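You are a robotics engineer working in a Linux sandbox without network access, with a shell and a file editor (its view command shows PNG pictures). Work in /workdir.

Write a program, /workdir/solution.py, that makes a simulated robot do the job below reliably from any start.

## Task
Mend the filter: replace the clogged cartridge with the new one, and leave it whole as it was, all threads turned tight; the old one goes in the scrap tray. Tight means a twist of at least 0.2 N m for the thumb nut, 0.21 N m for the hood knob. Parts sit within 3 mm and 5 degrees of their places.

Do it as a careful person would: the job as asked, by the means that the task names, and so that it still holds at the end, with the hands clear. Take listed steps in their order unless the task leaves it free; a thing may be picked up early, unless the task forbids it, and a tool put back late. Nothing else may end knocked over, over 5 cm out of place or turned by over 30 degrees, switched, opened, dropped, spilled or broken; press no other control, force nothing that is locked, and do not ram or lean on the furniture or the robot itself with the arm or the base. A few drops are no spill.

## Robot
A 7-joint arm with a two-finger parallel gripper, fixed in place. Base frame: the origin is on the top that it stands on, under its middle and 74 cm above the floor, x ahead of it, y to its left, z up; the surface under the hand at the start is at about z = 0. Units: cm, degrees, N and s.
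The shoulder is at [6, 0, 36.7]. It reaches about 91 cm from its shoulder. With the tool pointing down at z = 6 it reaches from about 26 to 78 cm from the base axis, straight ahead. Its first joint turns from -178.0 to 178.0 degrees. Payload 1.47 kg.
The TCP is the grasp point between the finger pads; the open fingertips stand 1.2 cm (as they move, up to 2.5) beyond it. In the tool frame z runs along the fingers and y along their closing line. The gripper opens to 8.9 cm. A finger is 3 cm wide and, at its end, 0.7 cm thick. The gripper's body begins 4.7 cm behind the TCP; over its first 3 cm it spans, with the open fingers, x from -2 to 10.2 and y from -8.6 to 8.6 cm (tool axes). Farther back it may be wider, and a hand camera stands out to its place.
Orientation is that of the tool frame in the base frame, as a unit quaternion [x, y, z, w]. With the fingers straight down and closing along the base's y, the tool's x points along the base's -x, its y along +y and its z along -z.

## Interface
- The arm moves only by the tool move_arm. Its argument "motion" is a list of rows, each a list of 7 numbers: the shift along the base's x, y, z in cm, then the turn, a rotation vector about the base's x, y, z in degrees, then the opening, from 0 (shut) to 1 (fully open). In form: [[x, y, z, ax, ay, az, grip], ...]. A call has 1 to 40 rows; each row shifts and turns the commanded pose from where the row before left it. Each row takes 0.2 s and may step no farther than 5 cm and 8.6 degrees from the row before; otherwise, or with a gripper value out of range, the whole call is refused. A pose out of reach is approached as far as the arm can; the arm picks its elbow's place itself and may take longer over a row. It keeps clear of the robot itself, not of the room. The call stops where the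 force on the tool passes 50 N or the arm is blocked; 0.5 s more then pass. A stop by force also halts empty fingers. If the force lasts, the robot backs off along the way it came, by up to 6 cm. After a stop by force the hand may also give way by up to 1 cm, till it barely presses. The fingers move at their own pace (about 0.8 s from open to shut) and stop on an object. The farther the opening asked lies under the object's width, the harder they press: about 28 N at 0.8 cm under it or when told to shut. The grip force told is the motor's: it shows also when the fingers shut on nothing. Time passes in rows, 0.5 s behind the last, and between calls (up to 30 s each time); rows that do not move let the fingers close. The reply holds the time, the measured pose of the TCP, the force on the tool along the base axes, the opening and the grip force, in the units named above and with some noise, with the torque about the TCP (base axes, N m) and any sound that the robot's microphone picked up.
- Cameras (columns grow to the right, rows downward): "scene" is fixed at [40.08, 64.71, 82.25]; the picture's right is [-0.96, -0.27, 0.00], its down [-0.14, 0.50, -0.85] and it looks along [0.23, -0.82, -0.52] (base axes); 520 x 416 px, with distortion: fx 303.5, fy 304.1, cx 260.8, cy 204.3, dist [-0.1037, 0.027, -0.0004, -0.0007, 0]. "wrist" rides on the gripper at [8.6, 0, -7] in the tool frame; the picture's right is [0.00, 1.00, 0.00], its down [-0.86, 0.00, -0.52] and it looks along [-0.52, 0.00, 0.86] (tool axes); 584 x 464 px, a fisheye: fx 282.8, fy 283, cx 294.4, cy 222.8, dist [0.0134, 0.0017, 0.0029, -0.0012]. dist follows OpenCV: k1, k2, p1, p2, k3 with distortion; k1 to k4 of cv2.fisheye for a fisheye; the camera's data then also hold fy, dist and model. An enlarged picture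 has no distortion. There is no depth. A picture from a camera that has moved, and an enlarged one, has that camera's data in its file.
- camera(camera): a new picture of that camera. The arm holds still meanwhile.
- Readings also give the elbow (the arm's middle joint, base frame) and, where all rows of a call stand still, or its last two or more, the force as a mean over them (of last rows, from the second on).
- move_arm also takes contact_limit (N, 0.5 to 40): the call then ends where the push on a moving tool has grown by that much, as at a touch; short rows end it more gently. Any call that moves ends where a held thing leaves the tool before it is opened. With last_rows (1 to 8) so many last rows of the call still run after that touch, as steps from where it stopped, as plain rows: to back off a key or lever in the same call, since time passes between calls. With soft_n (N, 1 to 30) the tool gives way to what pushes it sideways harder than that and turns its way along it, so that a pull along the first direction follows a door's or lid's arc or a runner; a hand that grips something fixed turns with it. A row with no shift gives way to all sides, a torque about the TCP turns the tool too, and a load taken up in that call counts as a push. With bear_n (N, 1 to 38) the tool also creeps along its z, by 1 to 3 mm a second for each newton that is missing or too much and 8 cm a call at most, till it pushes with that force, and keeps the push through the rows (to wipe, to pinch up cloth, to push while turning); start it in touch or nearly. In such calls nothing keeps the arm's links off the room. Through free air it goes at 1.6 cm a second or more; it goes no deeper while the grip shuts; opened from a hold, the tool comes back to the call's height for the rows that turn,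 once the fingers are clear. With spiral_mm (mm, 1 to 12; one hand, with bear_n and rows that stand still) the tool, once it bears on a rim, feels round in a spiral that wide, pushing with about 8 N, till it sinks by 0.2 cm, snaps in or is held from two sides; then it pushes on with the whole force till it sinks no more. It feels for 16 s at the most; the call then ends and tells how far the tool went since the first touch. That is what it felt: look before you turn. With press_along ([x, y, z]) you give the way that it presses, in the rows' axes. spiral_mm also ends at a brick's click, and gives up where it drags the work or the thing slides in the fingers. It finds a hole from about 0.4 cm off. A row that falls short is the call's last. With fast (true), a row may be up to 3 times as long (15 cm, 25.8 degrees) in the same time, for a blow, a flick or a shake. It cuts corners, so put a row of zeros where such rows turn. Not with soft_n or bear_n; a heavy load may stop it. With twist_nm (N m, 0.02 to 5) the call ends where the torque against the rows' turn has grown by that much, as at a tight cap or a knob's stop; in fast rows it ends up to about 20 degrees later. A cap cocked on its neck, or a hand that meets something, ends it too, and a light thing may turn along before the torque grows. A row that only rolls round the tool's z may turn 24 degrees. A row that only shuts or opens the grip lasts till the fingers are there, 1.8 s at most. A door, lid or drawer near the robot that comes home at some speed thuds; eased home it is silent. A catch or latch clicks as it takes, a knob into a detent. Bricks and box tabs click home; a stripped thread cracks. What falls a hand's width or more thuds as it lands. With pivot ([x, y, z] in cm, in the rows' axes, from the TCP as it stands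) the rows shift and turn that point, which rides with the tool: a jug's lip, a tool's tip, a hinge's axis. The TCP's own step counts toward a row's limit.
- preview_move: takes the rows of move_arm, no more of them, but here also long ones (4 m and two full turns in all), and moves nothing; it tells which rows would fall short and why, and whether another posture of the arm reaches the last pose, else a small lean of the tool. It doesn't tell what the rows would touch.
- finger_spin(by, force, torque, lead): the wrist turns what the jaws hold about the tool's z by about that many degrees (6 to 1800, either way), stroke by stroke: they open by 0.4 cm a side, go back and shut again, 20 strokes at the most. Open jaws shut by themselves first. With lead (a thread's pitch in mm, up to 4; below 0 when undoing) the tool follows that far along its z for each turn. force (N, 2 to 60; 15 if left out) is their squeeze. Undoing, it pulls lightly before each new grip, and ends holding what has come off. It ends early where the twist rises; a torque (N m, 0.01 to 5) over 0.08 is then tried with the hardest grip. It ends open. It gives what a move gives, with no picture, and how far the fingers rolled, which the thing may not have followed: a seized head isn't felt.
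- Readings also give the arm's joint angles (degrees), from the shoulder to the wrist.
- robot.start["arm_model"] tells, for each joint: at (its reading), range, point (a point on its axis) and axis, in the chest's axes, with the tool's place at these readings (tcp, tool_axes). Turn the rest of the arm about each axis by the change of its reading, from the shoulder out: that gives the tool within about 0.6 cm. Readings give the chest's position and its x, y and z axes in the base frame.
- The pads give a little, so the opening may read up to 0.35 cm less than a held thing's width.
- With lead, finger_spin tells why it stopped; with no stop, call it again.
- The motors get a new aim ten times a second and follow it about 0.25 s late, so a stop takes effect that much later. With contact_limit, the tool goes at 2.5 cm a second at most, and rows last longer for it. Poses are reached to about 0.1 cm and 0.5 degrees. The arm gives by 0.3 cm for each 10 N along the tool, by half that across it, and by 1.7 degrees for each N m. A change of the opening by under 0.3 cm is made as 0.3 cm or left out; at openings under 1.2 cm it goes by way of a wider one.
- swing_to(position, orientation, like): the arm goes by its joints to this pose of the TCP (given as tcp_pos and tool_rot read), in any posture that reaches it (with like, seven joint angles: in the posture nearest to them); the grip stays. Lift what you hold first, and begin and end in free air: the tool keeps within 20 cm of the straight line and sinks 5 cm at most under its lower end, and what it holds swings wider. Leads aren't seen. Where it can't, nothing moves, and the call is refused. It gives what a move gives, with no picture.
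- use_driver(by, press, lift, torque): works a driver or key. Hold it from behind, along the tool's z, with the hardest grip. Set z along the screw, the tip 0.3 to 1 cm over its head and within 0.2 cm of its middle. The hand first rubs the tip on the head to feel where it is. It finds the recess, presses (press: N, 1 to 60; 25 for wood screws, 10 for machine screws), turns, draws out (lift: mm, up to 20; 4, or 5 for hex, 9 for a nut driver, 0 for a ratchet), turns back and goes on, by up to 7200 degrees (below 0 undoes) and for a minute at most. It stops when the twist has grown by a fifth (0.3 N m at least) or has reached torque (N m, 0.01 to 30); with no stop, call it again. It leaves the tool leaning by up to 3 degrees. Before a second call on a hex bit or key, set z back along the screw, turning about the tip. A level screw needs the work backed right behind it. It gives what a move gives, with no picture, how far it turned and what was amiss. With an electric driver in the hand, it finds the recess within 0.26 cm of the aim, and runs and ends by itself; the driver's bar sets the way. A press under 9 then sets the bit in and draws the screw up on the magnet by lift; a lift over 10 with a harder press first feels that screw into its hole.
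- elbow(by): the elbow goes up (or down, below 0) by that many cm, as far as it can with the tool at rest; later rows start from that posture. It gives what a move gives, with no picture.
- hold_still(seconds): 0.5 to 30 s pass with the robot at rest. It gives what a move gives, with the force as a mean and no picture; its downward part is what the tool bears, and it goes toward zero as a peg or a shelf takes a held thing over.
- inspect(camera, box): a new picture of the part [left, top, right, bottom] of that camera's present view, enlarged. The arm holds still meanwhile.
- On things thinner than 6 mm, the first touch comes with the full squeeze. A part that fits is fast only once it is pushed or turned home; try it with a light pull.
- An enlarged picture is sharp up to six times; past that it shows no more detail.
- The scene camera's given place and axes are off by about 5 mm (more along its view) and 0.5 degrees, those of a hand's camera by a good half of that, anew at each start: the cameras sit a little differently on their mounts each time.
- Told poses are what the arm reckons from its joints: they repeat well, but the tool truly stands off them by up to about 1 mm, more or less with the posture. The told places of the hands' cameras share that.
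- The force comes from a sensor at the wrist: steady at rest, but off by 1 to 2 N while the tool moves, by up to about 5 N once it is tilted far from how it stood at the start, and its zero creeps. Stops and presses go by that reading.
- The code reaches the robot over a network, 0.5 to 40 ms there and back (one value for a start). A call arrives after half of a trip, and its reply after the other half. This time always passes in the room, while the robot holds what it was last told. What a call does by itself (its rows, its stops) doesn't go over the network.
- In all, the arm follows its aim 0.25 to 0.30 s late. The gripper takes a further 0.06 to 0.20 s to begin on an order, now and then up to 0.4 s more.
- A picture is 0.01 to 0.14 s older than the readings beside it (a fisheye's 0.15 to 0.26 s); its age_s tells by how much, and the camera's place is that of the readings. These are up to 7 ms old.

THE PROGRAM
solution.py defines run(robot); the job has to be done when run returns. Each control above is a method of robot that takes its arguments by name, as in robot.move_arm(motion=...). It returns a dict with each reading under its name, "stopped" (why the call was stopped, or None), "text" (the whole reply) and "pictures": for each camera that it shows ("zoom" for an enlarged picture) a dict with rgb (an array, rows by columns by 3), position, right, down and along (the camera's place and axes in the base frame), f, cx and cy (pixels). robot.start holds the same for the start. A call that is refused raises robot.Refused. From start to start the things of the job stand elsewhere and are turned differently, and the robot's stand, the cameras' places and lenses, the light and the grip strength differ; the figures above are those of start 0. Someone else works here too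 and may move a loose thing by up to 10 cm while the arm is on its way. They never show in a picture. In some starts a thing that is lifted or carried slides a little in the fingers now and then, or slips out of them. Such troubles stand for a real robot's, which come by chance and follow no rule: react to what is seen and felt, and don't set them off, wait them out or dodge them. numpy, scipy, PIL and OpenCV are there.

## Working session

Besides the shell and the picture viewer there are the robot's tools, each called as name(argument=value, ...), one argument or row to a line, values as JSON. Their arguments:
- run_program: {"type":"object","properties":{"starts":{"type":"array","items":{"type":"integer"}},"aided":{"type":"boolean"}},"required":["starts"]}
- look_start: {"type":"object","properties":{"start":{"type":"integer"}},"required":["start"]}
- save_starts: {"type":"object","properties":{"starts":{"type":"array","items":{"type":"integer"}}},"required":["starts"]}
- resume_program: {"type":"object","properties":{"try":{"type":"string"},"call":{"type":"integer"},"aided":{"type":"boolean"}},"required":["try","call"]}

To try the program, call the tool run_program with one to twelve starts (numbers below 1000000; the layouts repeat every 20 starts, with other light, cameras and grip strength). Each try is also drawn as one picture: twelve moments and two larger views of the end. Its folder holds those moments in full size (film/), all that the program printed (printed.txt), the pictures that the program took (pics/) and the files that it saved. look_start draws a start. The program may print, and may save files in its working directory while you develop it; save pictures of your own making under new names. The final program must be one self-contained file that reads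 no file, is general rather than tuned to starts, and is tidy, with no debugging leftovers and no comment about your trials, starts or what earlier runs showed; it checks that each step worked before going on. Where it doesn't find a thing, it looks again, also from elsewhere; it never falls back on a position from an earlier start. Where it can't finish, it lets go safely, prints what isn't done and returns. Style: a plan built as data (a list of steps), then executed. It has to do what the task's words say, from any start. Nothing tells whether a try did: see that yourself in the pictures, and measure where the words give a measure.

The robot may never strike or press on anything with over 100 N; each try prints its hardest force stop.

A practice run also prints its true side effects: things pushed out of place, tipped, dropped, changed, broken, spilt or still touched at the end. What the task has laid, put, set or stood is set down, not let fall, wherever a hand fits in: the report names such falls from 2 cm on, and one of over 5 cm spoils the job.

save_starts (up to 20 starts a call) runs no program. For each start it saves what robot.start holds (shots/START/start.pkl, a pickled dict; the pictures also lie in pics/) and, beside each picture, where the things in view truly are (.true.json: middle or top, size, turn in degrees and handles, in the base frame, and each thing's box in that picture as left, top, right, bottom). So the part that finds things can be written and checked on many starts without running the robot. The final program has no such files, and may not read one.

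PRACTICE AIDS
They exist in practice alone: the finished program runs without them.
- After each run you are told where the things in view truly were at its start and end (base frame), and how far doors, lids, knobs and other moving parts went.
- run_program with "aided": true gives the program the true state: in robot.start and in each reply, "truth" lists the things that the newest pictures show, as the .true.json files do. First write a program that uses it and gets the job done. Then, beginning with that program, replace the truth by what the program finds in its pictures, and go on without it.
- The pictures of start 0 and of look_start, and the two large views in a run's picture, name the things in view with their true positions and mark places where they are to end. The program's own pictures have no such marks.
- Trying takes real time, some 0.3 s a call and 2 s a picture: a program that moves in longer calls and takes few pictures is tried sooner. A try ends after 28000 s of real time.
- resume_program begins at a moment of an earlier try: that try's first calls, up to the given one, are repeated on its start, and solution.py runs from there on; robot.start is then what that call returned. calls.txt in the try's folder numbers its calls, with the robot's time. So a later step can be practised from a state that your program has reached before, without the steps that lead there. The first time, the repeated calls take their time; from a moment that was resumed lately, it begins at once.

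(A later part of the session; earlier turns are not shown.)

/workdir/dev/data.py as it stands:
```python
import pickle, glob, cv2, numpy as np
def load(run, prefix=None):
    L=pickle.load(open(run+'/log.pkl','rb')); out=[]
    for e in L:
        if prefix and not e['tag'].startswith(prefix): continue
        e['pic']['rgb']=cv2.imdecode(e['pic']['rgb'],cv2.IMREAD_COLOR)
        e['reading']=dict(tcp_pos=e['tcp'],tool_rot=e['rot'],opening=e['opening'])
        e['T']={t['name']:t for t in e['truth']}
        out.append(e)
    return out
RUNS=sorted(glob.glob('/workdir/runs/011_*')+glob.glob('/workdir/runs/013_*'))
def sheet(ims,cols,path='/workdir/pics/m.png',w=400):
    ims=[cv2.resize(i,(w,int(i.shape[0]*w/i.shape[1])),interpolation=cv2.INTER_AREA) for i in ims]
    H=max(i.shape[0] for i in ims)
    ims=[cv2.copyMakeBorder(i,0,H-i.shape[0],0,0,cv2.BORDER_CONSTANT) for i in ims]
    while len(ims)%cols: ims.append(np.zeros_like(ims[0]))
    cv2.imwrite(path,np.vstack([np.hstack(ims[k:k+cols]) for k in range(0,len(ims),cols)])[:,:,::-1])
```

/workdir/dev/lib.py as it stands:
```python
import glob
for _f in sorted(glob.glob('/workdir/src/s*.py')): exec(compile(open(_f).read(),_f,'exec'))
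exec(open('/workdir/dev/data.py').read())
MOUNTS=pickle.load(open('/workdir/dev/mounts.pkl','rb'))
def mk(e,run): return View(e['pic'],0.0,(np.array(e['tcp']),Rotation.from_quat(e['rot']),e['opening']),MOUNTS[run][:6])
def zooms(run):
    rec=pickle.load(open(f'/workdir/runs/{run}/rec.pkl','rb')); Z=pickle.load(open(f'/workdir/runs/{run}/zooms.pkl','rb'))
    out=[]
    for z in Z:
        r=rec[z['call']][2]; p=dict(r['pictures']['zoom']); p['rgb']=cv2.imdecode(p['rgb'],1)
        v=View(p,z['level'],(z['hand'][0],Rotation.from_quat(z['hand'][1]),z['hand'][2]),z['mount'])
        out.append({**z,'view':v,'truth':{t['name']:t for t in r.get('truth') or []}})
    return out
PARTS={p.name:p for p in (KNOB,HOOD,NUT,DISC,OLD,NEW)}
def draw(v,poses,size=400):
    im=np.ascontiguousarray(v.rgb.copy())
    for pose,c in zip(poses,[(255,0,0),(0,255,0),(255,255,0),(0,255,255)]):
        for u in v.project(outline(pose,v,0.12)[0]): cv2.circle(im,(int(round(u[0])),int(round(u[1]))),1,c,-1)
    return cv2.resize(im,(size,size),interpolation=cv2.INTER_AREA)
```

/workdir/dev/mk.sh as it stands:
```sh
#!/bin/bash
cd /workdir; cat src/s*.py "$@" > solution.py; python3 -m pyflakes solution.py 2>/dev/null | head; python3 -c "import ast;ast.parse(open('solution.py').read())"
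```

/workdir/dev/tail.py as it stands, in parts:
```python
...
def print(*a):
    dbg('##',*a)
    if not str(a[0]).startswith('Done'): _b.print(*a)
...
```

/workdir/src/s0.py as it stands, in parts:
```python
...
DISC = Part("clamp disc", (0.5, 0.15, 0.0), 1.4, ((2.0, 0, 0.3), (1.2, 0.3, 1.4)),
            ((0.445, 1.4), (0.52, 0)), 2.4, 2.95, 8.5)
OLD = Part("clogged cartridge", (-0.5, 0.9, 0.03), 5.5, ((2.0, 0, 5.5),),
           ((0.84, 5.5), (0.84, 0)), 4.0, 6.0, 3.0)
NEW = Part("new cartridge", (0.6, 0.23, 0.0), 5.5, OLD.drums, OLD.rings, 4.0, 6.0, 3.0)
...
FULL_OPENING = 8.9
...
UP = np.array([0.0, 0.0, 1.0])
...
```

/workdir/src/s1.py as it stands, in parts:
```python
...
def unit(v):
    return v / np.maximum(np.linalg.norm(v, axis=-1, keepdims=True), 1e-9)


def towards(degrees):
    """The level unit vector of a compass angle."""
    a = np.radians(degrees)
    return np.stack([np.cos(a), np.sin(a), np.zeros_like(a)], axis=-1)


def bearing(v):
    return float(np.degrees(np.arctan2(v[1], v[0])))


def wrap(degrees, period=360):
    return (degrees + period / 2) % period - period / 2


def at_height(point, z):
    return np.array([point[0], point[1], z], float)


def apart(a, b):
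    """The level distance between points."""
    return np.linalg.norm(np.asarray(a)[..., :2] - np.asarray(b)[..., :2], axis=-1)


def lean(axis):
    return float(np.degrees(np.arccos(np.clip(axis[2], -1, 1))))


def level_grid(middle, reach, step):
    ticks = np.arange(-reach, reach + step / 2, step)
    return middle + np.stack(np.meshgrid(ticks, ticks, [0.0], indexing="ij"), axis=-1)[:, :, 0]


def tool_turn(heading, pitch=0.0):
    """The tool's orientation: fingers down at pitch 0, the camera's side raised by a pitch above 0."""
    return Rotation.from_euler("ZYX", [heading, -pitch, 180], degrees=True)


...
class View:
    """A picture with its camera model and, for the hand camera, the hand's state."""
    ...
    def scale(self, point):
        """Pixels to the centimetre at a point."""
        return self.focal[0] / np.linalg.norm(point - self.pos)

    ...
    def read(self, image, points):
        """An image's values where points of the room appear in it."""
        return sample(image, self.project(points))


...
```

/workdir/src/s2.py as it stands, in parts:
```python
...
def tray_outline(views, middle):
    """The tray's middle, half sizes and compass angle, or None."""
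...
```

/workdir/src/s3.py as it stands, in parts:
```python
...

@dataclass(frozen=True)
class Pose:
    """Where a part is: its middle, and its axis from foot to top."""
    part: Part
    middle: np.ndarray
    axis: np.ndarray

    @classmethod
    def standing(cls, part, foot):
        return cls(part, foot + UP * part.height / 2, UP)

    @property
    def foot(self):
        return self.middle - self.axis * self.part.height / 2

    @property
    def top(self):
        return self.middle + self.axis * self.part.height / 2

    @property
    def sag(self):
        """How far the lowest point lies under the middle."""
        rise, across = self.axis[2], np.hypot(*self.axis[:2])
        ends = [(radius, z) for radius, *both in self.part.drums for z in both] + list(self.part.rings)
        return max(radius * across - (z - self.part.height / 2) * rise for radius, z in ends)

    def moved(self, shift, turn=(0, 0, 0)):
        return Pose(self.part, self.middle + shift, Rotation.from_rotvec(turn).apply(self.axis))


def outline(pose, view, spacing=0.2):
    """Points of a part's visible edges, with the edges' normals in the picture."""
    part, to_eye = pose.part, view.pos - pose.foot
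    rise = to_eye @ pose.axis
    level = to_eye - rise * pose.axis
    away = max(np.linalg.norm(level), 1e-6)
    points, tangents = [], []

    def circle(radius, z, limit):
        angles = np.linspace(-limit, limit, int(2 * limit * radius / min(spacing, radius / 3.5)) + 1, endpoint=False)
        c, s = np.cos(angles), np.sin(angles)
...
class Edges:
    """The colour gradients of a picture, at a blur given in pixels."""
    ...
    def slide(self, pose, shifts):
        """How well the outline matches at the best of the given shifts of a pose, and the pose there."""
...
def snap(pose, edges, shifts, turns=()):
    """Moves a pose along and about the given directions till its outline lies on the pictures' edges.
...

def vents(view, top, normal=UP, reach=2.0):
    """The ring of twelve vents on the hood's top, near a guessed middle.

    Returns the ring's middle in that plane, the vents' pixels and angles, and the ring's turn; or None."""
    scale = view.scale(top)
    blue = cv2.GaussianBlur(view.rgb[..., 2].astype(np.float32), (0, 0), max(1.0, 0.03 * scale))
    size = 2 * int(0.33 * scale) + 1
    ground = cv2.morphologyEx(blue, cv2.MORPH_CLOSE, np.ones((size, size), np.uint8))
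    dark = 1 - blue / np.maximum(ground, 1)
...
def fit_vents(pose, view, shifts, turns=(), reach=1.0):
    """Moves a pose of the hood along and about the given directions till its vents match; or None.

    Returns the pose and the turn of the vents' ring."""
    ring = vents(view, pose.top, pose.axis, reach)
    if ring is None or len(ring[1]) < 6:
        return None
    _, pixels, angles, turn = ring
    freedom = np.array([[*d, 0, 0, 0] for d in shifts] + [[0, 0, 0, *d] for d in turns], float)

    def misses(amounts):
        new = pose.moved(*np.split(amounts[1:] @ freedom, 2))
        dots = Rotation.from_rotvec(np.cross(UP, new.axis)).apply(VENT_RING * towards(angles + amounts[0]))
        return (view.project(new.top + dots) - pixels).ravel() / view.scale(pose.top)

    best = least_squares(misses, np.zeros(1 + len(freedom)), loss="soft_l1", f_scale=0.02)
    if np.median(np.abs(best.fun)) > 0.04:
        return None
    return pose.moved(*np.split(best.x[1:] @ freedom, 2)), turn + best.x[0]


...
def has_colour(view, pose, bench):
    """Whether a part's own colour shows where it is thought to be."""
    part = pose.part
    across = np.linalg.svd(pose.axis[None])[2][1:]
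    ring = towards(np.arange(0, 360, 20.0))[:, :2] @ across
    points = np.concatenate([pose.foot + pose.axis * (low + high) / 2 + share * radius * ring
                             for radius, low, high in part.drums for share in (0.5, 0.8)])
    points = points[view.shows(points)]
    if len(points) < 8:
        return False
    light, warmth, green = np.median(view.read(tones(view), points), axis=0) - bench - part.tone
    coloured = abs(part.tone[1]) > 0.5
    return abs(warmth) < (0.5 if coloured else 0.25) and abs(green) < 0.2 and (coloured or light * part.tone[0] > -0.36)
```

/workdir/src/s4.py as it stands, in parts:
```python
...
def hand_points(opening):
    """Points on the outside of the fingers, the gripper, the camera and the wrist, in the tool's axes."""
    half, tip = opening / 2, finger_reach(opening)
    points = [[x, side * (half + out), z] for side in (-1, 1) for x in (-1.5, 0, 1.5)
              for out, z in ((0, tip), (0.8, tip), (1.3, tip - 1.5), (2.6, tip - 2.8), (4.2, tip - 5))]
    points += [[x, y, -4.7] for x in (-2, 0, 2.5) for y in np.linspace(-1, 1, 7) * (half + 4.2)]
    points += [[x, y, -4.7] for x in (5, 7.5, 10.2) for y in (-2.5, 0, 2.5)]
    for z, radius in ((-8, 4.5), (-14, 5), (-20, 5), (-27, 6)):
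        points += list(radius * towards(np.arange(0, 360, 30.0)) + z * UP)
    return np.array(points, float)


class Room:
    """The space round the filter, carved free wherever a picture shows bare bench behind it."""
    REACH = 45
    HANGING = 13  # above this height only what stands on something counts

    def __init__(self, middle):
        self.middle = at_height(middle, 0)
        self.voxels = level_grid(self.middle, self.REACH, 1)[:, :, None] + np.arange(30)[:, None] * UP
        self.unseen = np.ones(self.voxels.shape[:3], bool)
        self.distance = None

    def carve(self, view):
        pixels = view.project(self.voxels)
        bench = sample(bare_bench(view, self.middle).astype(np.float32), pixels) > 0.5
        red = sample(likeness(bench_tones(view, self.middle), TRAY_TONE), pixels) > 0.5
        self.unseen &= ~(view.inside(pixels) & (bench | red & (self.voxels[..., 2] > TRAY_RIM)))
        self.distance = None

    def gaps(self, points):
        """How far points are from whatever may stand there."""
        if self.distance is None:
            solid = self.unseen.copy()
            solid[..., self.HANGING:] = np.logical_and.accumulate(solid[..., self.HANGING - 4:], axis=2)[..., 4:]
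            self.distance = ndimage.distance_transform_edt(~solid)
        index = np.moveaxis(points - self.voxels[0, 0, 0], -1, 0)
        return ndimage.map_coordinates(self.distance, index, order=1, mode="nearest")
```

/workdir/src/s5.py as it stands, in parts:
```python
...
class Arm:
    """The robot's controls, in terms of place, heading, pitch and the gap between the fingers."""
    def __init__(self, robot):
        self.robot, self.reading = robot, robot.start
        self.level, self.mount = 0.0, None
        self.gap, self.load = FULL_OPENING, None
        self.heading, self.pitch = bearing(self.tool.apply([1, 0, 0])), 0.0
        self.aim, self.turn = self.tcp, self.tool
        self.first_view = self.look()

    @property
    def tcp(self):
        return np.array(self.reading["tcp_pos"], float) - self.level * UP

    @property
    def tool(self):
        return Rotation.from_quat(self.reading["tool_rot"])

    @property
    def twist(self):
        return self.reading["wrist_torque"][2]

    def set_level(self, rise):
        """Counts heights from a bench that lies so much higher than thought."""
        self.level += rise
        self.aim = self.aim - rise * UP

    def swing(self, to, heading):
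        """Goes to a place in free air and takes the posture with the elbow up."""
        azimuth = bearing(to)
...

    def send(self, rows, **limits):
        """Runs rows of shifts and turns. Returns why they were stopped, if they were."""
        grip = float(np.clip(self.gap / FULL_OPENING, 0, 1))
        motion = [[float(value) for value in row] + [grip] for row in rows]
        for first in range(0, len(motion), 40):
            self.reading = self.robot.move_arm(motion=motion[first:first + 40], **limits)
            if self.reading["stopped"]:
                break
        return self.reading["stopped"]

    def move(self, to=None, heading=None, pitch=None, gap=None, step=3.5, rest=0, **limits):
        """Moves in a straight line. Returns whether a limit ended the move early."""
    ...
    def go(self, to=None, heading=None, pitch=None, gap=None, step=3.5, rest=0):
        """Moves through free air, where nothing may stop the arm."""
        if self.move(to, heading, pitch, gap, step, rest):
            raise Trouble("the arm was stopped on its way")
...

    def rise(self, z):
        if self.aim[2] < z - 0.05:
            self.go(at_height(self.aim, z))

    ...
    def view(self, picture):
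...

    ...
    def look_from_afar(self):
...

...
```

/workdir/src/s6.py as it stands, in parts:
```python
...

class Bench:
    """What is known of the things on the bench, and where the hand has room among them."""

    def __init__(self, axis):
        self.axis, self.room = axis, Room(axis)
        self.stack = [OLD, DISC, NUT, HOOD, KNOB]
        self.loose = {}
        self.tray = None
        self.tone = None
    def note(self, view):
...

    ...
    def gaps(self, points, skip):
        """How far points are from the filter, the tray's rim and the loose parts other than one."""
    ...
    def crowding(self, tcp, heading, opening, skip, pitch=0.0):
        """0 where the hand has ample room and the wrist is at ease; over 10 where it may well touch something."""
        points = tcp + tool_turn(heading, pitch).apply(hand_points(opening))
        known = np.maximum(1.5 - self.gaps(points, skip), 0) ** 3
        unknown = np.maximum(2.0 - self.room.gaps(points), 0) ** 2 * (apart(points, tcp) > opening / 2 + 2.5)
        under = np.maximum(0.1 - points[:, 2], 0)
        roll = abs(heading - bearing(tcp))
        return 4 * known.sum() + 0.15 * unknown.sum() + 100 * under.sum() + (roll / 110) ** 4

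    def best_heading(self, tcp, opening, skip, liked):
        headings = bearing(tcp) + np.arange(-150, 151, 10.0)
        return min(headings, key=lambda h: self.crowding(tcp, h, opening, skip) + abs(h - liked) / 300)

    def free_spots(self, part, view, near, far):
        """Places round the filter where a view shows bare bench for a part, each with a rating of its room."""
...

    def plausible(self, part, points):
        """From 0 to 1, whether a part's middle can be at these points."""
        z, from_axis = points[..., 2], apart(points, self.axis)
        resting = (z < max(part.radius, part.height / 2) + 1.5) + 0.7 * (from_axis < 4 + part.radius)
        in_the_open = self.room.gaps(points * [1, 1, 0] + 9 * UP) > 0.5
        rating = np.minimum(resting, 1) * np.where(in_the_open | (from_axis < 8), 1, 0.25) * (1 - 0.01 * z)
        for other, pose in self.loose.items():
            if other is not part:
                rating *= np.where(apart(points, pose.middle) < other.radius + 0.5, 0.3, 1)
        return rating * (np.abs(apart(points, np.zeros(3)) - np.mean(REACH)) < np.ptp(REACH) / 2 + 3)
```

```bash
cd /workdir; cat > dev/x2.py <<'EOF'

def fk(model,q):
    R=Rotation.identity(); T=np.zeros(3); pts=[]
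    for at,p,ax,a in zip(model['at'],model['point'],model['axis'],q):
        P=R.apply(p)+T; A=R.apply(ax); pts.append(P)
        r=Rotation.from_rotvec(A*np.radians(a-at)); T=r.apply(T-P)+P; R=r*R
    return np.array(pts)+[0,0,36.7], R.apply(model['tcp'])+T+[0,0,36.7]
MODEL={'at': [-47.39, -15.16, 21.06, 117.93, 5.53, 76.31, 151.78], 'point': [[6.0, 0.0, 0.0], [6.0, 0.0, 0.0], [0.81, 5.64, 28.28], [5.4, 3.44, 29.57], [36.66, -12.55, 28.96], [36.66, -12.55, 28.96], [43.35, -16.16, 19.26]], 'axis': [[0.0, 0.0, 1.0], [0.736, 0.677, 0.0], [-0.177, 0.1925, 0.9652], [0.452, 0.8871, -0.094], [0.8554, -0.4609, -0.2365], [0.4742, 0.8804, -0.0004], [0.0, -0.0005, -1.0]], 'tcp': [43.35, -16.17, 4.28]}
def run(robot):
    a=Arm(robot); a.rise(32); ims=[]
    for R in (42,55,68):
        for roll in (0,45,90,130,-90):
            p=towards(20)*R
            a.swing(p+30*UP,20+roll); a.go(gap=3,rest=1)
            rows=a.rows(a.aim,a.heading,80,3.5)+[[0,0,-27.5,0,0,0]]
            r=robot.preview_move(motion=[[float(v) for v in row]+[0.3] for row in rows])
            st=a.move(pitch=80,rest=2); st2=a.move(p+22*UP,rest=2)
            q=a.reading['joint angles']; pts,tcp=fk(MODEL,q)
            print(R,roll,st,st2,'err',np.round(a.tcp-a.aim,1),'q',np.round(q),'j6',np.round(pts[5]-tcp,1),'el',np.round(pts[3]-tcp),r['text'][:110].replace('\n',' '))
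            if R==55 and roll in (0,90,-90): cv2.imwrite(f'v{roll}.png',a.look_from_afar().rgb[:,:,::-1])
            a.move(p+30*UP); a.move(pitch=0.0)
EOF
dev/mk.sh dev/x2.py
```

```text
(no output)
```

resume_program(
  try="024_start1",
  call=42,
)

```text
start 1: the program ran to its end; ended at 234 s after 110 calls; force stops 0; side effects: none; picture: runs/025_start1/film.png
truly, at the start (base frame, cm): new cartridge middle [54.3, 10.9, 2.8], turned 86.0 degrees; filter hood middle [56.0, -7.0, 7.6], turned -180.0 degrees; hood knob middle [56.0, -7.0, 13.1], turned -180.0 degrees; scrap top [39.5, -5.5, 0.4], turned -180.0 degrees; leaflet middle [19.8, -25.3, 13.3], turned 171.0 degrees; scrap tray middle [39.5, -5.5, 1.5], turned -180.0 degrees
truly, at the end (base frame, cm): new cartridge middle [54.3, 10.9, 2.8], turned 86.0 degrees; filter hood middle [56.0, -7.0, 7.6], turned 180.0 degrees; hood knob middle [56.0, -7.0, 13.1], turned -180.0 degrees; scrap top [39.5, -5.5, 0.4], turned -180.0 degrees
 44.] would fall short: row 11 (row 11: joint 4, 5, 7 at its end (1 is at the shoulder); short by 18.1 cm and 0.0 de
42 45 False False err [-0.  0. -0.] q [  71.  -78. -105.  169.   27.    6. -130.] j6 [-15.1 -18.8   9.2] el [-38. -43.  19.] every row is in reach
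42 90 False False err [ 0. -0.  0.] q [  25.   34.  -40.  126.   67.  110. -166.] j6 [  6.1 -22.3  11.5] el [-14.  -9.  37.] every row is in reach
42 130 False False err [ 0. -0.  0.] q [  13.   45.  -15.   95.   39.  120. -165.] j6 [ 19.  -13.2  11.5] el [ -9. -10.  32.] every row is in reach
42 -90 False False err [0. 0. 0.] q [ 23.  36.  37. 121. -62. 112. 166.] j6 [-9.6 21.  11.6] el [-16.  -3.  36.] every row is in reach
55 0 False False err [-0.  -0.  -0.1] q [-10.  53.  34. 149.  -2. -94. -28.] j6 [-25.2  -5.4  -2.3] el [-20. -20.  29.] every row is in reach
55 45 False False err [0. 0. 0.] q [  14.   20.  -16.  141.  111.   77. -159.] j6 [-12.2 -19.8  11.3] el [-31. -17.  41.] every row is in reach
55 90 False False err [-0.   0.  -0.1] q [  -7.   41.    2.  102.   63.   96. -146.] j6 [  4.  -23.2  10.5] el [-23. -21.  33.] every row is in reach
55 130 False False err [-0.  0. -0.] q [  -2.   72.   10.   46.   38.  128. -137.] j6 [ 17.7 -16.1   9.8] el [-16. -19.  19.] would fall short: row 11 (row 11: the arm is stretched; short by 9.2 cm and 0.0 degrees; no clear posture reac
55 -90 False False err [-0.  0. -0.] q [ 50.  44.  -2.  97. -60.  99. 146.] j6 [-11.9  20.4  10.5] el [-30.  -0.  32.] every row is in reach
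68 0 False False err [ 0.  -0.  -0.1] q [ 37.  50. -16. 125.   4. -73.  12.] j6 [-23.5 -10.3  -3. ] el [-36.  -9.  30.] every row is in reach
68 45 False False err [-0. -0.  0.] q [ -18.   37.   26.  114.  104.   54. -154.] j6 [-12.8 -19.6  11. ] el [-37. -28.  35.] every row is in reach
68 90 False False err [ 0.  0. -0.] q [ -15.   66.   26.   65.   49.   89. -125.] j6 [  2.2 -24.2   8.6] el [-30. -28.  23.] would fall short: row 11 (row 11: the arm is stretched; short by 1.0 cm and 0.0 degrees; no clear posture reac
68 130 False False err [-0.1 -0.  -0. ] q [   9.   57.   12.   50.    9.   92. -134.] j6 [ 2.7 -7.9 24.4] el [-31. -18.  26.] would fall short: row 4, 5, 6, 7, 8, 9, 10, 11 (row 4: the arm is stretched; short by 0.1 cm and 6.0 degrees; 
68 -90 False False err [ 0.  0. -0.] q [ 55.  69. -23.  57. -49.  96. 124.] j6 [-13.9  20.    8.5] el [-40.  -1.  21.] would fall short: row 11 (row 11: the arm is stretched; short by 4.6 cm and 0.0 degrees; no clear posture reac
```

```bash
cd /workdir; cat > dev/x2.py <<'EOF'

def run(robot):
    a=Arm(robot); a.rise(32)
    p=np.array([50.,-22,0]); az=bearing(p)
    a.swing(p+30*UP,az+90); a.go(gap=3,rest=1)
    for pitch in (90,85,80,75,70,60):
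        a.go(p+14*UP,pitch=pitch); a.go(p+7*UP,rest=2)
        st=a.move(p+1*UP,step=0.15,contact_limit=3)
        print(pitch,st,a.tcp.round(2),a.reading['wrist_force'],a.reading['wrist_torque'],(a.reading['stopped'] or '')[:80])
        if pitch==80: cv2.imwrite('v.png',robot.inspect(camera='scene',box=[150,120,370,296])['pictures']['zoom']['rgb'][:,:,::-1])
        a.go(p+10*UP)
    a.go(p+20*UP,pitch=0.0)
    for pitch in (-25,-32,-38,-45):
        a.go(p+14*UP,pitch=pitch); a.go(p+7*UP,rest=2)
        st=a.move(p+1*UP,step=0.15,contact_limit=3)
        print(pitch,st,a.tcp.round(2),a.reading['wrist_force'],a.reading['wrist_torque'],(a.reading['stopped'] or '')[:80])
        a.go(p+10*UP)
    a.go(p+20*UP,pitch=0.0)
EOF
dev/mk.sh dev/x2.py
```

```text
(no output)
```

resume_program(
  try="024_start1",
  call=42,
)

```text
start 1: the program crashed; ended at 60 s after 5 calls; force stops 0; side effects: mist filter leaflet is still touched; picture: runs/026_start1/film.png
truly, at the start (base frame, cm): new cartridge middle [54.3, 10.9, 2.8], turned 86.0 degrees; filter hood middle [56.0, -7.0, 7.6], turned -180.0 degrees; hood knob middle [56.0, -7.0, 13.1], turned -180.0 degrees; scrap top [39.5, -5.5, 0.4], turned -180.0 degrees; leaflet middle [19.8, -25.3, 13.3], turned 171.0 degrees; scrap tray middle [39.5, -5.5, 1.5], turned -180.0 degrees
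truly, at the end (base frame, cm): new cartridge middle [54.3, 10.9, 2.8], turned 86.0 degrees; filter hood middle [56.0, -7.0, 7.6], turned 180.0 degrees; hood knob middle [56.0, -7.0, 13.1], turned -180.0 degrees; scrap top [39.5, -5.5, 0.4], turned -180.0 degrees; scrap tray middle [39.5, -5.5, 1.5], turned -180.0 degrees; leaflet middle [19.3, -26.8, 13.3], turned 166.0 degrees
Traceback (most recent call last):
  File "solution.py", line 1402, in run
    a.go(p+14*UP,pitch=pitch); a.go(p+7*UP,rest=2)
    ~~~~^^^^^^^^^^^^^^^^^^^^^
  File "solution.py", line 733, in go
    raise Trouble("the arm was stopped on its way")
<run_path>.Trouble: the arm was stopped on its way
```

View /workdir/runs/025_start1/v-90.png

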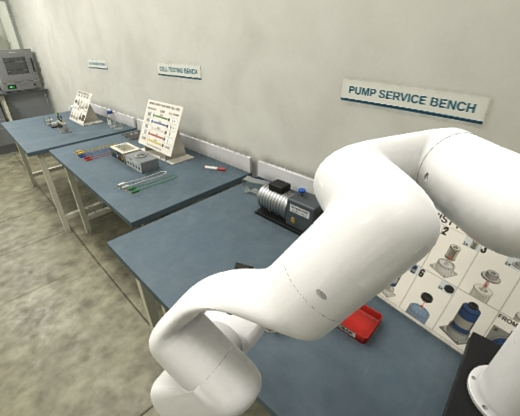

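```bash
cd /workdir; sed -i 's/p=np.array(\[50.,-22,0\])/p=np.array([44.,8,0])/; s/a.swing(p+30\*UP,az+90)/a.swing(p+30*UP,az-90)/' dev/x2.py; sed -i 's/box=\[150,120,370,296\]/box=[130,200,390,408]/' dev/x2.py; dev/mk.sh dev/x2.py
```

```text
(no output)
```

resume_program(
  try="024_start1",
  call=42,
)

```text
start 1: the program ran to its end; ended at 151 s after 47 calls; force stops 0; side effects: none; picture: runs/027_start1/film.png
truly, at the start (base frame, cm): new cartridge middle [54.3, 10.9, 2.8], turned 86.0 degrees; filter hood middle [56.0, -7.0, 7.6], turned -180.0 degrees; hood knob middle [56.0, -7.0, 13.1], turned -180.0 degrees; scrap top [39.5, -5.5, 0.4], turned -180.0 degrees; leaflet middle [19.8, -25.3, 13.3], turned 171.0 degrees; scrap tray middle [39.5, -5.5, 1.5], turned -180.0 degrees
truly, at the end (base frame, cm): new cartridge middle [54.3, 10.9, 2.8], turned 86.0 degrees; filter hood middle [56.0, -7.0, 7.6], turned 180.0 degrees; hood knob middle [56.0, -7.0, 13.1], turned -180.0 degrees; scrap top [39.6, -5.5, 0.4], turned 180.0 degrees; scrap tray middle [39.6, -5.5, 1.5], turned 180.0 degrees; leaflet middle [19.8, -25.3, 13.3], turned 171.0 degrees
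90 True [43.95  8.02  5.56] [-1.4, 1.3, -3.2] [-0.46, -0.09, 0.18] stopped in row 12: the force on the tool changed by as much as was asked; the co
85 True [44.01  8.06  4.77] [-1.6, 1.4, -2.3] [-0.39, -0.08, 0.18] stopped in row 17: the force on the tool changed by as much as was asked; the co
80 True [44.    7.97  4.  ] [-1.1, 1.1, -2.8] [-0.44, -0.13, 0.13] stopped in row 22: the force on the tool changed by as much as was asked; the co
75 True [44.05  8.02  3.21] [-1.1, 1.0, -2.6] [-0.41, -0.11, 0.12] stopped in row 27: the force on the tool changed by as much as was asked; the co
70 True [44.    7.94  2.37] [-1.1, 0.9, -1.8] [-0.34, -0.1, 0.12] stopped in row 33: the force on the tool changed by as much as was asked; the co
60 True [43.98  8.03  2.54] [-1.0, 0.9, -1.2] [-0.32, -0.12, 0.1] stopped in row 32: the force on the tool changed by as much as was asked; the co
-25 True [44.04  8.02  2.91] [-0.4, -0.3, 0.8] [-0.01, -0.06, -0.02] stopped in row 30: the force on the tool changed by as much as was asked; the co
-32 True [43.98  7.97  2.93] [-0.2, -0.6, 1.1] [-0.01, -0.06, -0.02] stopped in row 29: the force on the tool changed by as much as was asked; the co
-38 True [44.03  7.98  3.72] [-0.7, -0.6, 1.2] [-0.04, -0.08, -0.07] stopped in row 24: the force on the tool changed by as much as was asked; the co
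-45 True [43.98  7.99  5.1 ] [-0.9, -0.4, 1.8] [-0.11, -0.09, -0.09] stopped in row 14: the force on the tool changed by as much as was asked; the co
```

```bash
cd /workdir; cat >> dev/lib.py <<'EOF'
def bench_of(run,upto=10**9):
    rec=pickle.load(open(f'/workdir/runs/{run}/rec.pkl','rb')); Z=pickle.load(open(f'/workdir/runs/{run}/zooms.pkl','rb'))
    z=[z for z in Z if z['axis'] is not None][0]; b=Bench(z['axis']); views=[]
    for n,(name,k,r) in enumerate(rec[:upto]):
        if name=='camera' and n!=1:
            p=dict(r['pictures'][k['camera']]); p['rgb']=cv2.imdecode(p['rgb'],1)
            v=View(p,z['level']) if k['camera']=='scene' else View(p,z['level'],(np.array(r['tcp_pos'])-z['level']*UP,Rotation.from_quat(r['tool_rot']),r['opening']),z['mount'])
            b.note(v); views.append(v)
    b.tray=tray_outline(views[1:4],b.axis)
    return b,views
EOF
cat > dev/a2.py <<'EOF'
exec(open('dev/lib.py').read())
ims=[]
for s in (1,2,3,6,10,14,16,18):
    b,_=bench_of(f'024_start{s}',260); b.room.gaps(np.zeros((1,3)))
    solid=b.room.distance==0
    h=(solid*np.arange(1,31)).max(axis=2)
    im=cv2.applyColorMap((h*8).astype(np.uint8)[::-1,::-1].copy(),cv2.COLORMAP_JET)[:,:,::-1]
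    ims.append(cv2.resize(im,(364,364),interpolation=cv2.INTER_NEAREST))
sheet(ims,4,w=364)
EOF
python3 dev/a2.py
```

```text
Traceback (most recent call last):
  File "/workdir/dev/a2.py", line 4, in <module>
    b,_=bench_of(f'024_start{s}',260); b.room.gaps(np.zeros((1,3)))
        ~~~~~~~~^^^^^^^^^^^^^^^^^^^^^
  File "<string>", line 26, in bench_of
KeyError: 'tcp_pos'
```

View /workdir/pics/m.png

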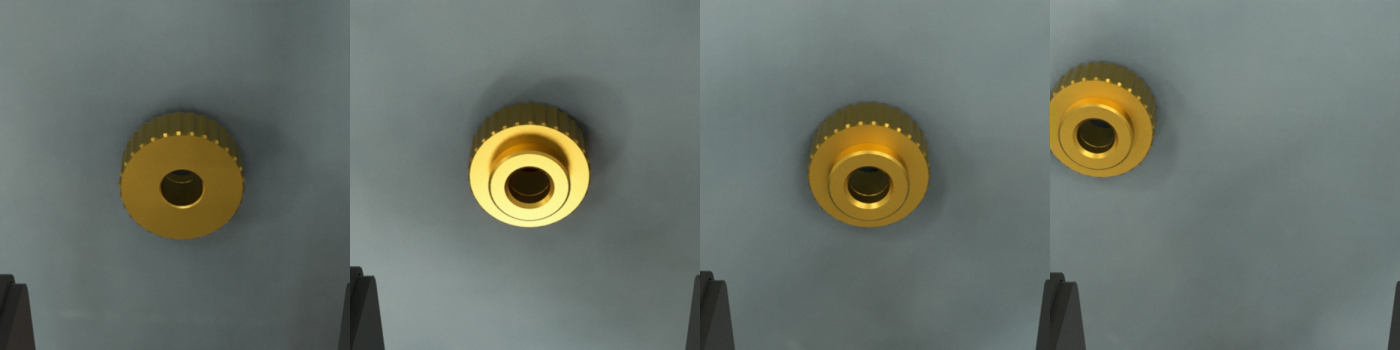

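```bash
cd /workdir; python3 - <<'EOF'
s=open('dev/lib.py').read()
s=s.replace("""        if name=='camera' and n!=1:""","""        if isinstance(r,dict) and 'tcp_pos' in r: last=r
        if name=='camera' and n!=1:""").replace("(np.array(r['tcp_pos'])-z['level']*UP,Rotation.from_quat(r['tool_rot']),r['opening'])","(np.array(last['tcp_pos'])-z['level']*UP,Rotation.from_quat(last['tool_rot']),last['opening'])")
open('dev/lib.py','w').write(s)
EOF
python3 dev/a2.py
```

```text
(no output)
```

View /workdir/pics/m.png

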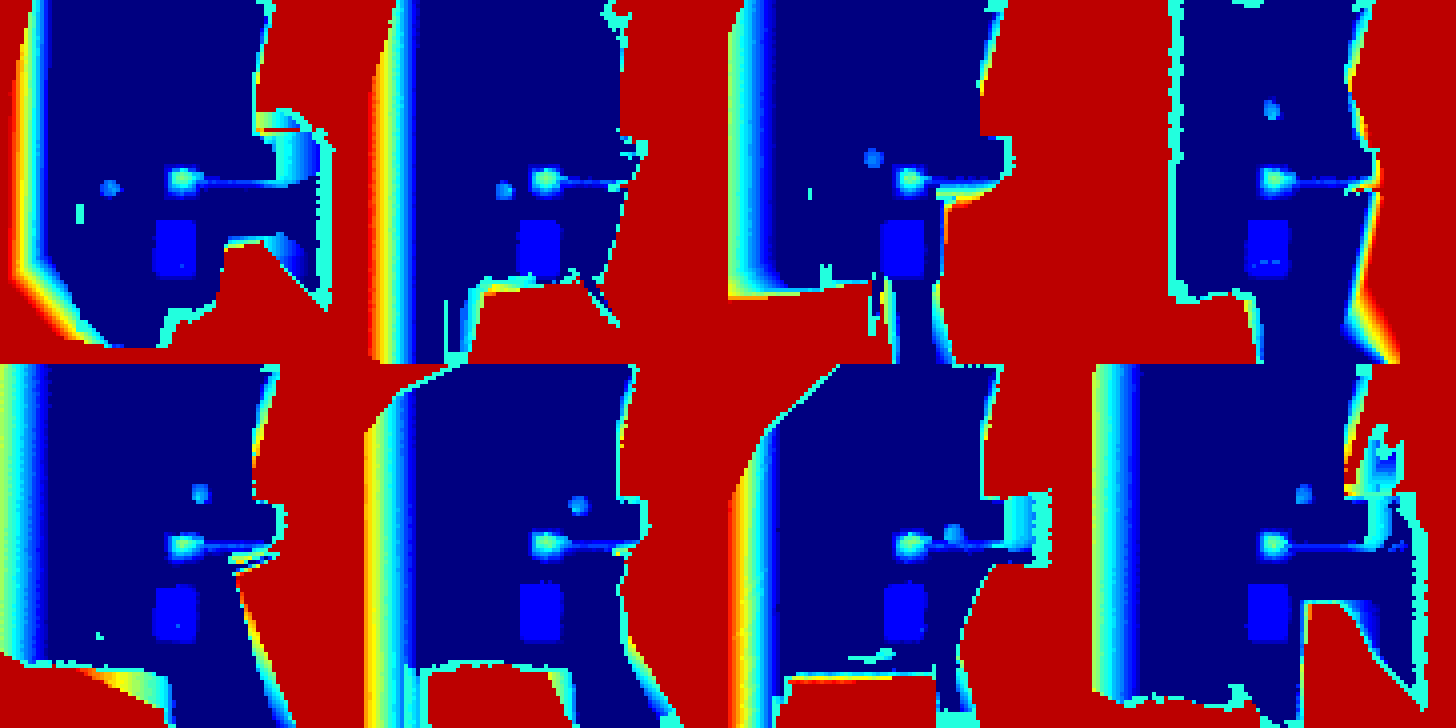

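```bash
cd /workdir; cp -r src dev/src_v1; python3 - <<'EOF'
import re
def sub(path,old,new,count=1):
    s=open(path).read(); assert s.count(old)>=1,(path,old); open(path,'w').write(s.replace(old,new,count))
# s1
sub('src/s1.py','''def level_grid(''','''def square_to(axis):
    """Two unit vectors at right angles to an axis."""
    return np.linalg.svd(axis[None])[2][1:]


def crossing(eyes, points):
    """The point nearest to the lines of sight from eyes through points, and by how much they miss it."""
    blind = [np.eye(3) - np.outer(ray, ray) for ray in unit(np.subtract(points, eyes))]
    point = np.linalg.solve(sum(blind), sum(each @ eye for each, eye in zip(blind, eyes)))
    return point, sum(np.linalg.norm(each @ (point - eye)) for each, eye in zip(blind, eyes))


def level_grid(''')
# s3
sub('src/s3.py','''    @property
    def sag(self):''','''    @property
    def waist(self):
        """The middle of the widest drum."""
        _, low, high = max(self.part.drums)
        return self.foot + self.axis * (low + high) / 2

    @property
    def upright(self):
        return lean(self.axis) < 6

    @property
    def sag(self):''')
sub('src/s3.py','''    def moved(self, shift, turn=(0, 0, 0)):
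        return Pose(self.part, self.middle + shift, Rotation.from_rotvec(turn).apply(self.axis))
''','''    def moved(self, shift, turn=(0, 0, 0), pivot=None):
        rotation = Rotation.from_rotvec(turn)
        pivot = self.middle if pivot is None else pivot
        return Pose(self.part, pivot + shift + rotation.apply(self.middle - pivot), rotation.apply(self.axis))
''')
sub('src/s3.py','''def vents(view''','''def recognise(part, guess, views):
    """The likeliest pose of a part that lies any way up near a guessed middle. Returns as snap does."""
    coarse = [Edges(view, max(1.5, 0.08 * view.scale(guess))) for view in views]
    shifts = level_grid(np.zeros(3), 2.0, 0.125).reshape(-1, 3)
    axes = [UP, -UP] + [np.cos(tilt) * UP + np.sin(tilt) * side for side in towards(np.arange(0, 360, 20.0))
                        for tilt in np.radians([30, 60, 90, 120, 150])]
    rough = []
    for axis in axes:
        scores, poses = zip(*[edges.slide(Pose(part, guess, axis), shifts @ edges.view.axes) for edges in coarse])
        middle, miss = crossing([view.pos for view in views], [pose.middle for pose in poses])
        rough.append((sum(scores) - 0.3 * miss, Pose(part, middle, axis)))
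    fine = [Edges(view) for view in views]
    fits = [snap(pose, fine, np.eye(3), square_to(pose.axis)) for _, pose in sorted(rough, key=lambda r: -r[0])[:10]]
    return max(fits, key=lambda fit: fit[1])


def vents(view''')
sub('src/s3.py','"""Moves a pose of the hood along and about the given directions till its vents match; or None.','"""Moves the hood\'s top along and about the given directions till its vents match; or None.')
sub('src/s3.py','new = pose.moved(*np.split(amounts[1:] @ freedom, 2))','new = pose.moved(*np.split(amounts[1:] @ freedom, 2), pose.top)')
sub('src/s3.py','return pose.moved(*np.split(best.x[1:] @ freedom, 2)), turn','return pose.moved(*np.split(best.x[1:] @ freedom, 2), pose.top), turn')
sub('src/s3.py','''    across = np.linalg.svd(pose.axis[None])[2][1:]
    ring = towards(np.arange(0, 360, 20.0))[:, :2] @ across
''','''    ring = towards(np.arange(0, 360, 20.0))[:, :2] @ square_to(pose.axis)
''')
# s4
sub('src/s4.py','for x in (5, 7.5, 10.2) for y','for x in (5, 8, 11) for y')
sub('src/s4.py','((-8, 4.5), (-14, 5), (-20, 5), (-27, 6))','((-8.3, 5.6), (-14, 5), (-20, 5), (-27, 6))')
sub('src/s4.py','''class Room:''','''def hand_sag(pitch, opening):
    """How far the hand's lowest point lies under the TCP."""
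    return -tool_turn(0, pitch).apply(hand_points(opening))[:, 2].min()


def forearm_points(tcp, tool):
    """Points along the middle of the wrist and the forearm, with the elbow up."""
    down = tool.apply(UP)
    flange = tcp - 24.7 * down
    to_elbow = at_height(0.45 * flange, 48) - flange
    wrist = flange + 7.6 * unit(to_elbow - (to_elbow @ down) * down)
    return wrist + np.array([0, 7, 14])[:, None] * unit(to_elbow)


class Room:''')
# s5
sub('src/s5.py','''    def rise(self, z):''','''    def reaches(self, to, heading, pitch):
        """Whether the arm could go over a place, tilt the hand there and come down."""
        over = at_height(to, self.aim[2])
        nod = (tool_turn(heading, pitch) * tool_turn(heading, self.pitch).inv()).as_rotvec(degrees=True)
        rows = [[*(over - self.aim), 0, 0, heading - self.heading], [0, 0, 0, *nod], [*(to - over), 0, 0, 0]]
        return "short" not in self.robot.preview_move(motion=self.motion(rows))["text"]

    def rise(self, z):''')
sub('src/s5.py','''    def send(self, rows, **limits):
        """Runs rows of shifts and turns. Returns why they were stopped, if they were."""
        grip = float(np.clip(self.gap / FULL_OPENING, 0, 1))
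        motion = [[float(value) for value in row] + [grip] for row in rows]
''','''    def motion(self, rows):
        return [[float(value) for value in (*row, np.clip(self.gap / FULL_OPENING, 0, 1))] for row in rows]

    def send(self, rows, **limits):
        """Runs rows of shifts and turns. Returns why they were stopped, if they were."""
        motion = self.motion(rows)
''')
# s6
sub('src/s6.py','''class Bench:''','''@dataclass(frozen=True)
class Grasp:
    """A way to take a part, and the turn about the closing line that is to follow."""
    tcp: np.ndarray
    heading: float
    width: float
    pitch: float = 0.0
    turn: float = 0.0

    @property
    def opening(self):
        return min(self.width + 1.6, FULL_OPENING)


def fallen_grasp(pose, heading, width, turn=0.0):
    """A grasp round a part's waist, with the hand tilted against the turn and the fingertips just clear of the ground."""
    pitch = -float(np.clip(turn - 80, 0, 33))
    ahead, _, down = tool_turn(heading, pitch).as_matrix().T
    tcp = pose.waist - 1.2 * down + (0.5 if turn and lean(pose.axis) < 110 else 0) * ahead
    lowest = pose.middle[2] - pose.sag + 0.15 + hand_sag(pitch, width)
    return Grasp(tcp + down * max(lowest - tcp[2], 0) / down[2], heading, width, pitch, turn)


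def grasps(pose):
    """The ways to take a loose part, each with a penalty. Those that only move a fallen part come last."""
    part, tilt, azimuth = pose.part, lean(pose.axis), bearing(pose.middle)
    any_heading = azimuth + np.arange(-150, 151, 10.0)
    if pose.upright:
        return [(0, Grasp(pose.foot + part.hold * UP, heading, part.width)) for heading in any_heading]
    turn = tilt if tilt < 140 or part is DISC else tilt - 90
    if tilt > 168:
        return [(penalty, fallen_grasp(pose, heading, 2 * part.radius, by))
                for heading in any_heading for penalty, by in ((0, turn), (10, 0))]

    def heading(off):
        return azimuth + wrap(bearing(pose.axis) + off - azimuth)

    ways = [(0, fallen_grasp(pose, heading(0), 2 * part.radius, turn))]
    sides = [(0, 2 * part.radius), (180, 2 * part.radius)]
    if abs(tilt - 90) < 30 and part.height < FULL_OPENING - 2:
        sides += [(90, part.height), (-90, part.height)]
    ways += [(10 + abs(skew) / 5, fallen_grasp(pose, heading(off + skew), width))
             for off, width in sides for skew in (-20, 0, 20)]
    return [way for way in ways if abs(way[1].heading - azimuth) <= 150]


class Bench:''')
sub('src/s6.py','''        points = tcp + tool_turn(heading, pitch).apply(hand_points(opening))
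''','''        tool = tool_turn(heading, pitch)
        points = tcp + tool.apply(hand_points(opening))
''')
sub('src/s6.py','''        under = np.maximum(0.1 - points[:, 2], 0)
        roll = abs(heading - bearing(tcp))
        return 4 * known.sum() + 0.15 * unknown.sum() + 100 * under.sum() + (roll / 110) ** 4
''','''        forearm = np.maximum(8 - self.room.gaps(forearm_points(tcp, tool)), 0) ** 2
        roll = abs(heading - bearing(tcp))
        return 4 * known.sum() + 0.15 * unknown.sum() + 0.3 * forearm.sum() + (roll / 110) ** 4
''')
sub('src/s6.py','''    def best_heading(self, tcp, opening, skip, liked):
        headings = bearing(tcp) + np.arange(-150, 151, 10.0)
        return min(headings, key=lambda h: self.crowding(tcp, h, opening, skip) + abs(h - liked) / 300)
''','''    def best_heading(self, tcp, opening, skip, liked, avoided=()):
        headings = [h for h in bearing(tcp) + np.arange(-150, 151, 10.0) if all(abs(wrap(h - a)) > 75 for a in avoided)]
        return min(headings, key=lambda h: self.crowding(tcp, h, opening, skip) + abs(h - liked) / 300)

    def best_grasp(self, pose, liked, failed):
        """The roomiest way to take a loose part that is not like one that has failed."""
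        def cost(way):
            penalty, grasp = way
            tried = sum(apart(grasp.tcp, other.tcp) < 1 and abs(wrap(grasp.heading - other.heading, 180)) < 18
                        and grasp.pitch == other.pitch for other in failed)
            crowding = self.crowding(grasp.tcp, grasp.heading, grasp.opening, pose.part, grasp.pitch)
            return (penalty + crowding + 5) * (1 + 2 * tried) + abs(grasp.heading - liked) / 300

        either_way_up = pose.part in (OLD, NEW) and lean(pose.axis) > 60
        return min(grasps(pose) + (grasps(Pose(pose.part, pose.middle, -pose.axis)) if either_way_up else []), key=cost)[1]
''')
sub('src/s6.py','''    def plausible(''','''    def tilted_places(self, part, view, height, pitch, opening):
        """Places of the TCP and headings for setting a part down with the hand tilted, the roomiest first."""
        options = [(cost + self.crowding(at_height(spot, height), bearing(spot) + roll, opening, part, pitch),
                    at_height(spot, height), bearing(spot) + roll)
                   for cost, spot in self.free_spots(part, view, 12, 26)[:120] for roll in (-100, -80, -60, 60, 80, 100)]
        return [option[1:] for option in sorted(options, key=lambda option: option[0]) if option[0] < 15]

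    def plausible(''')
EOF
```

```text
(no output)
```

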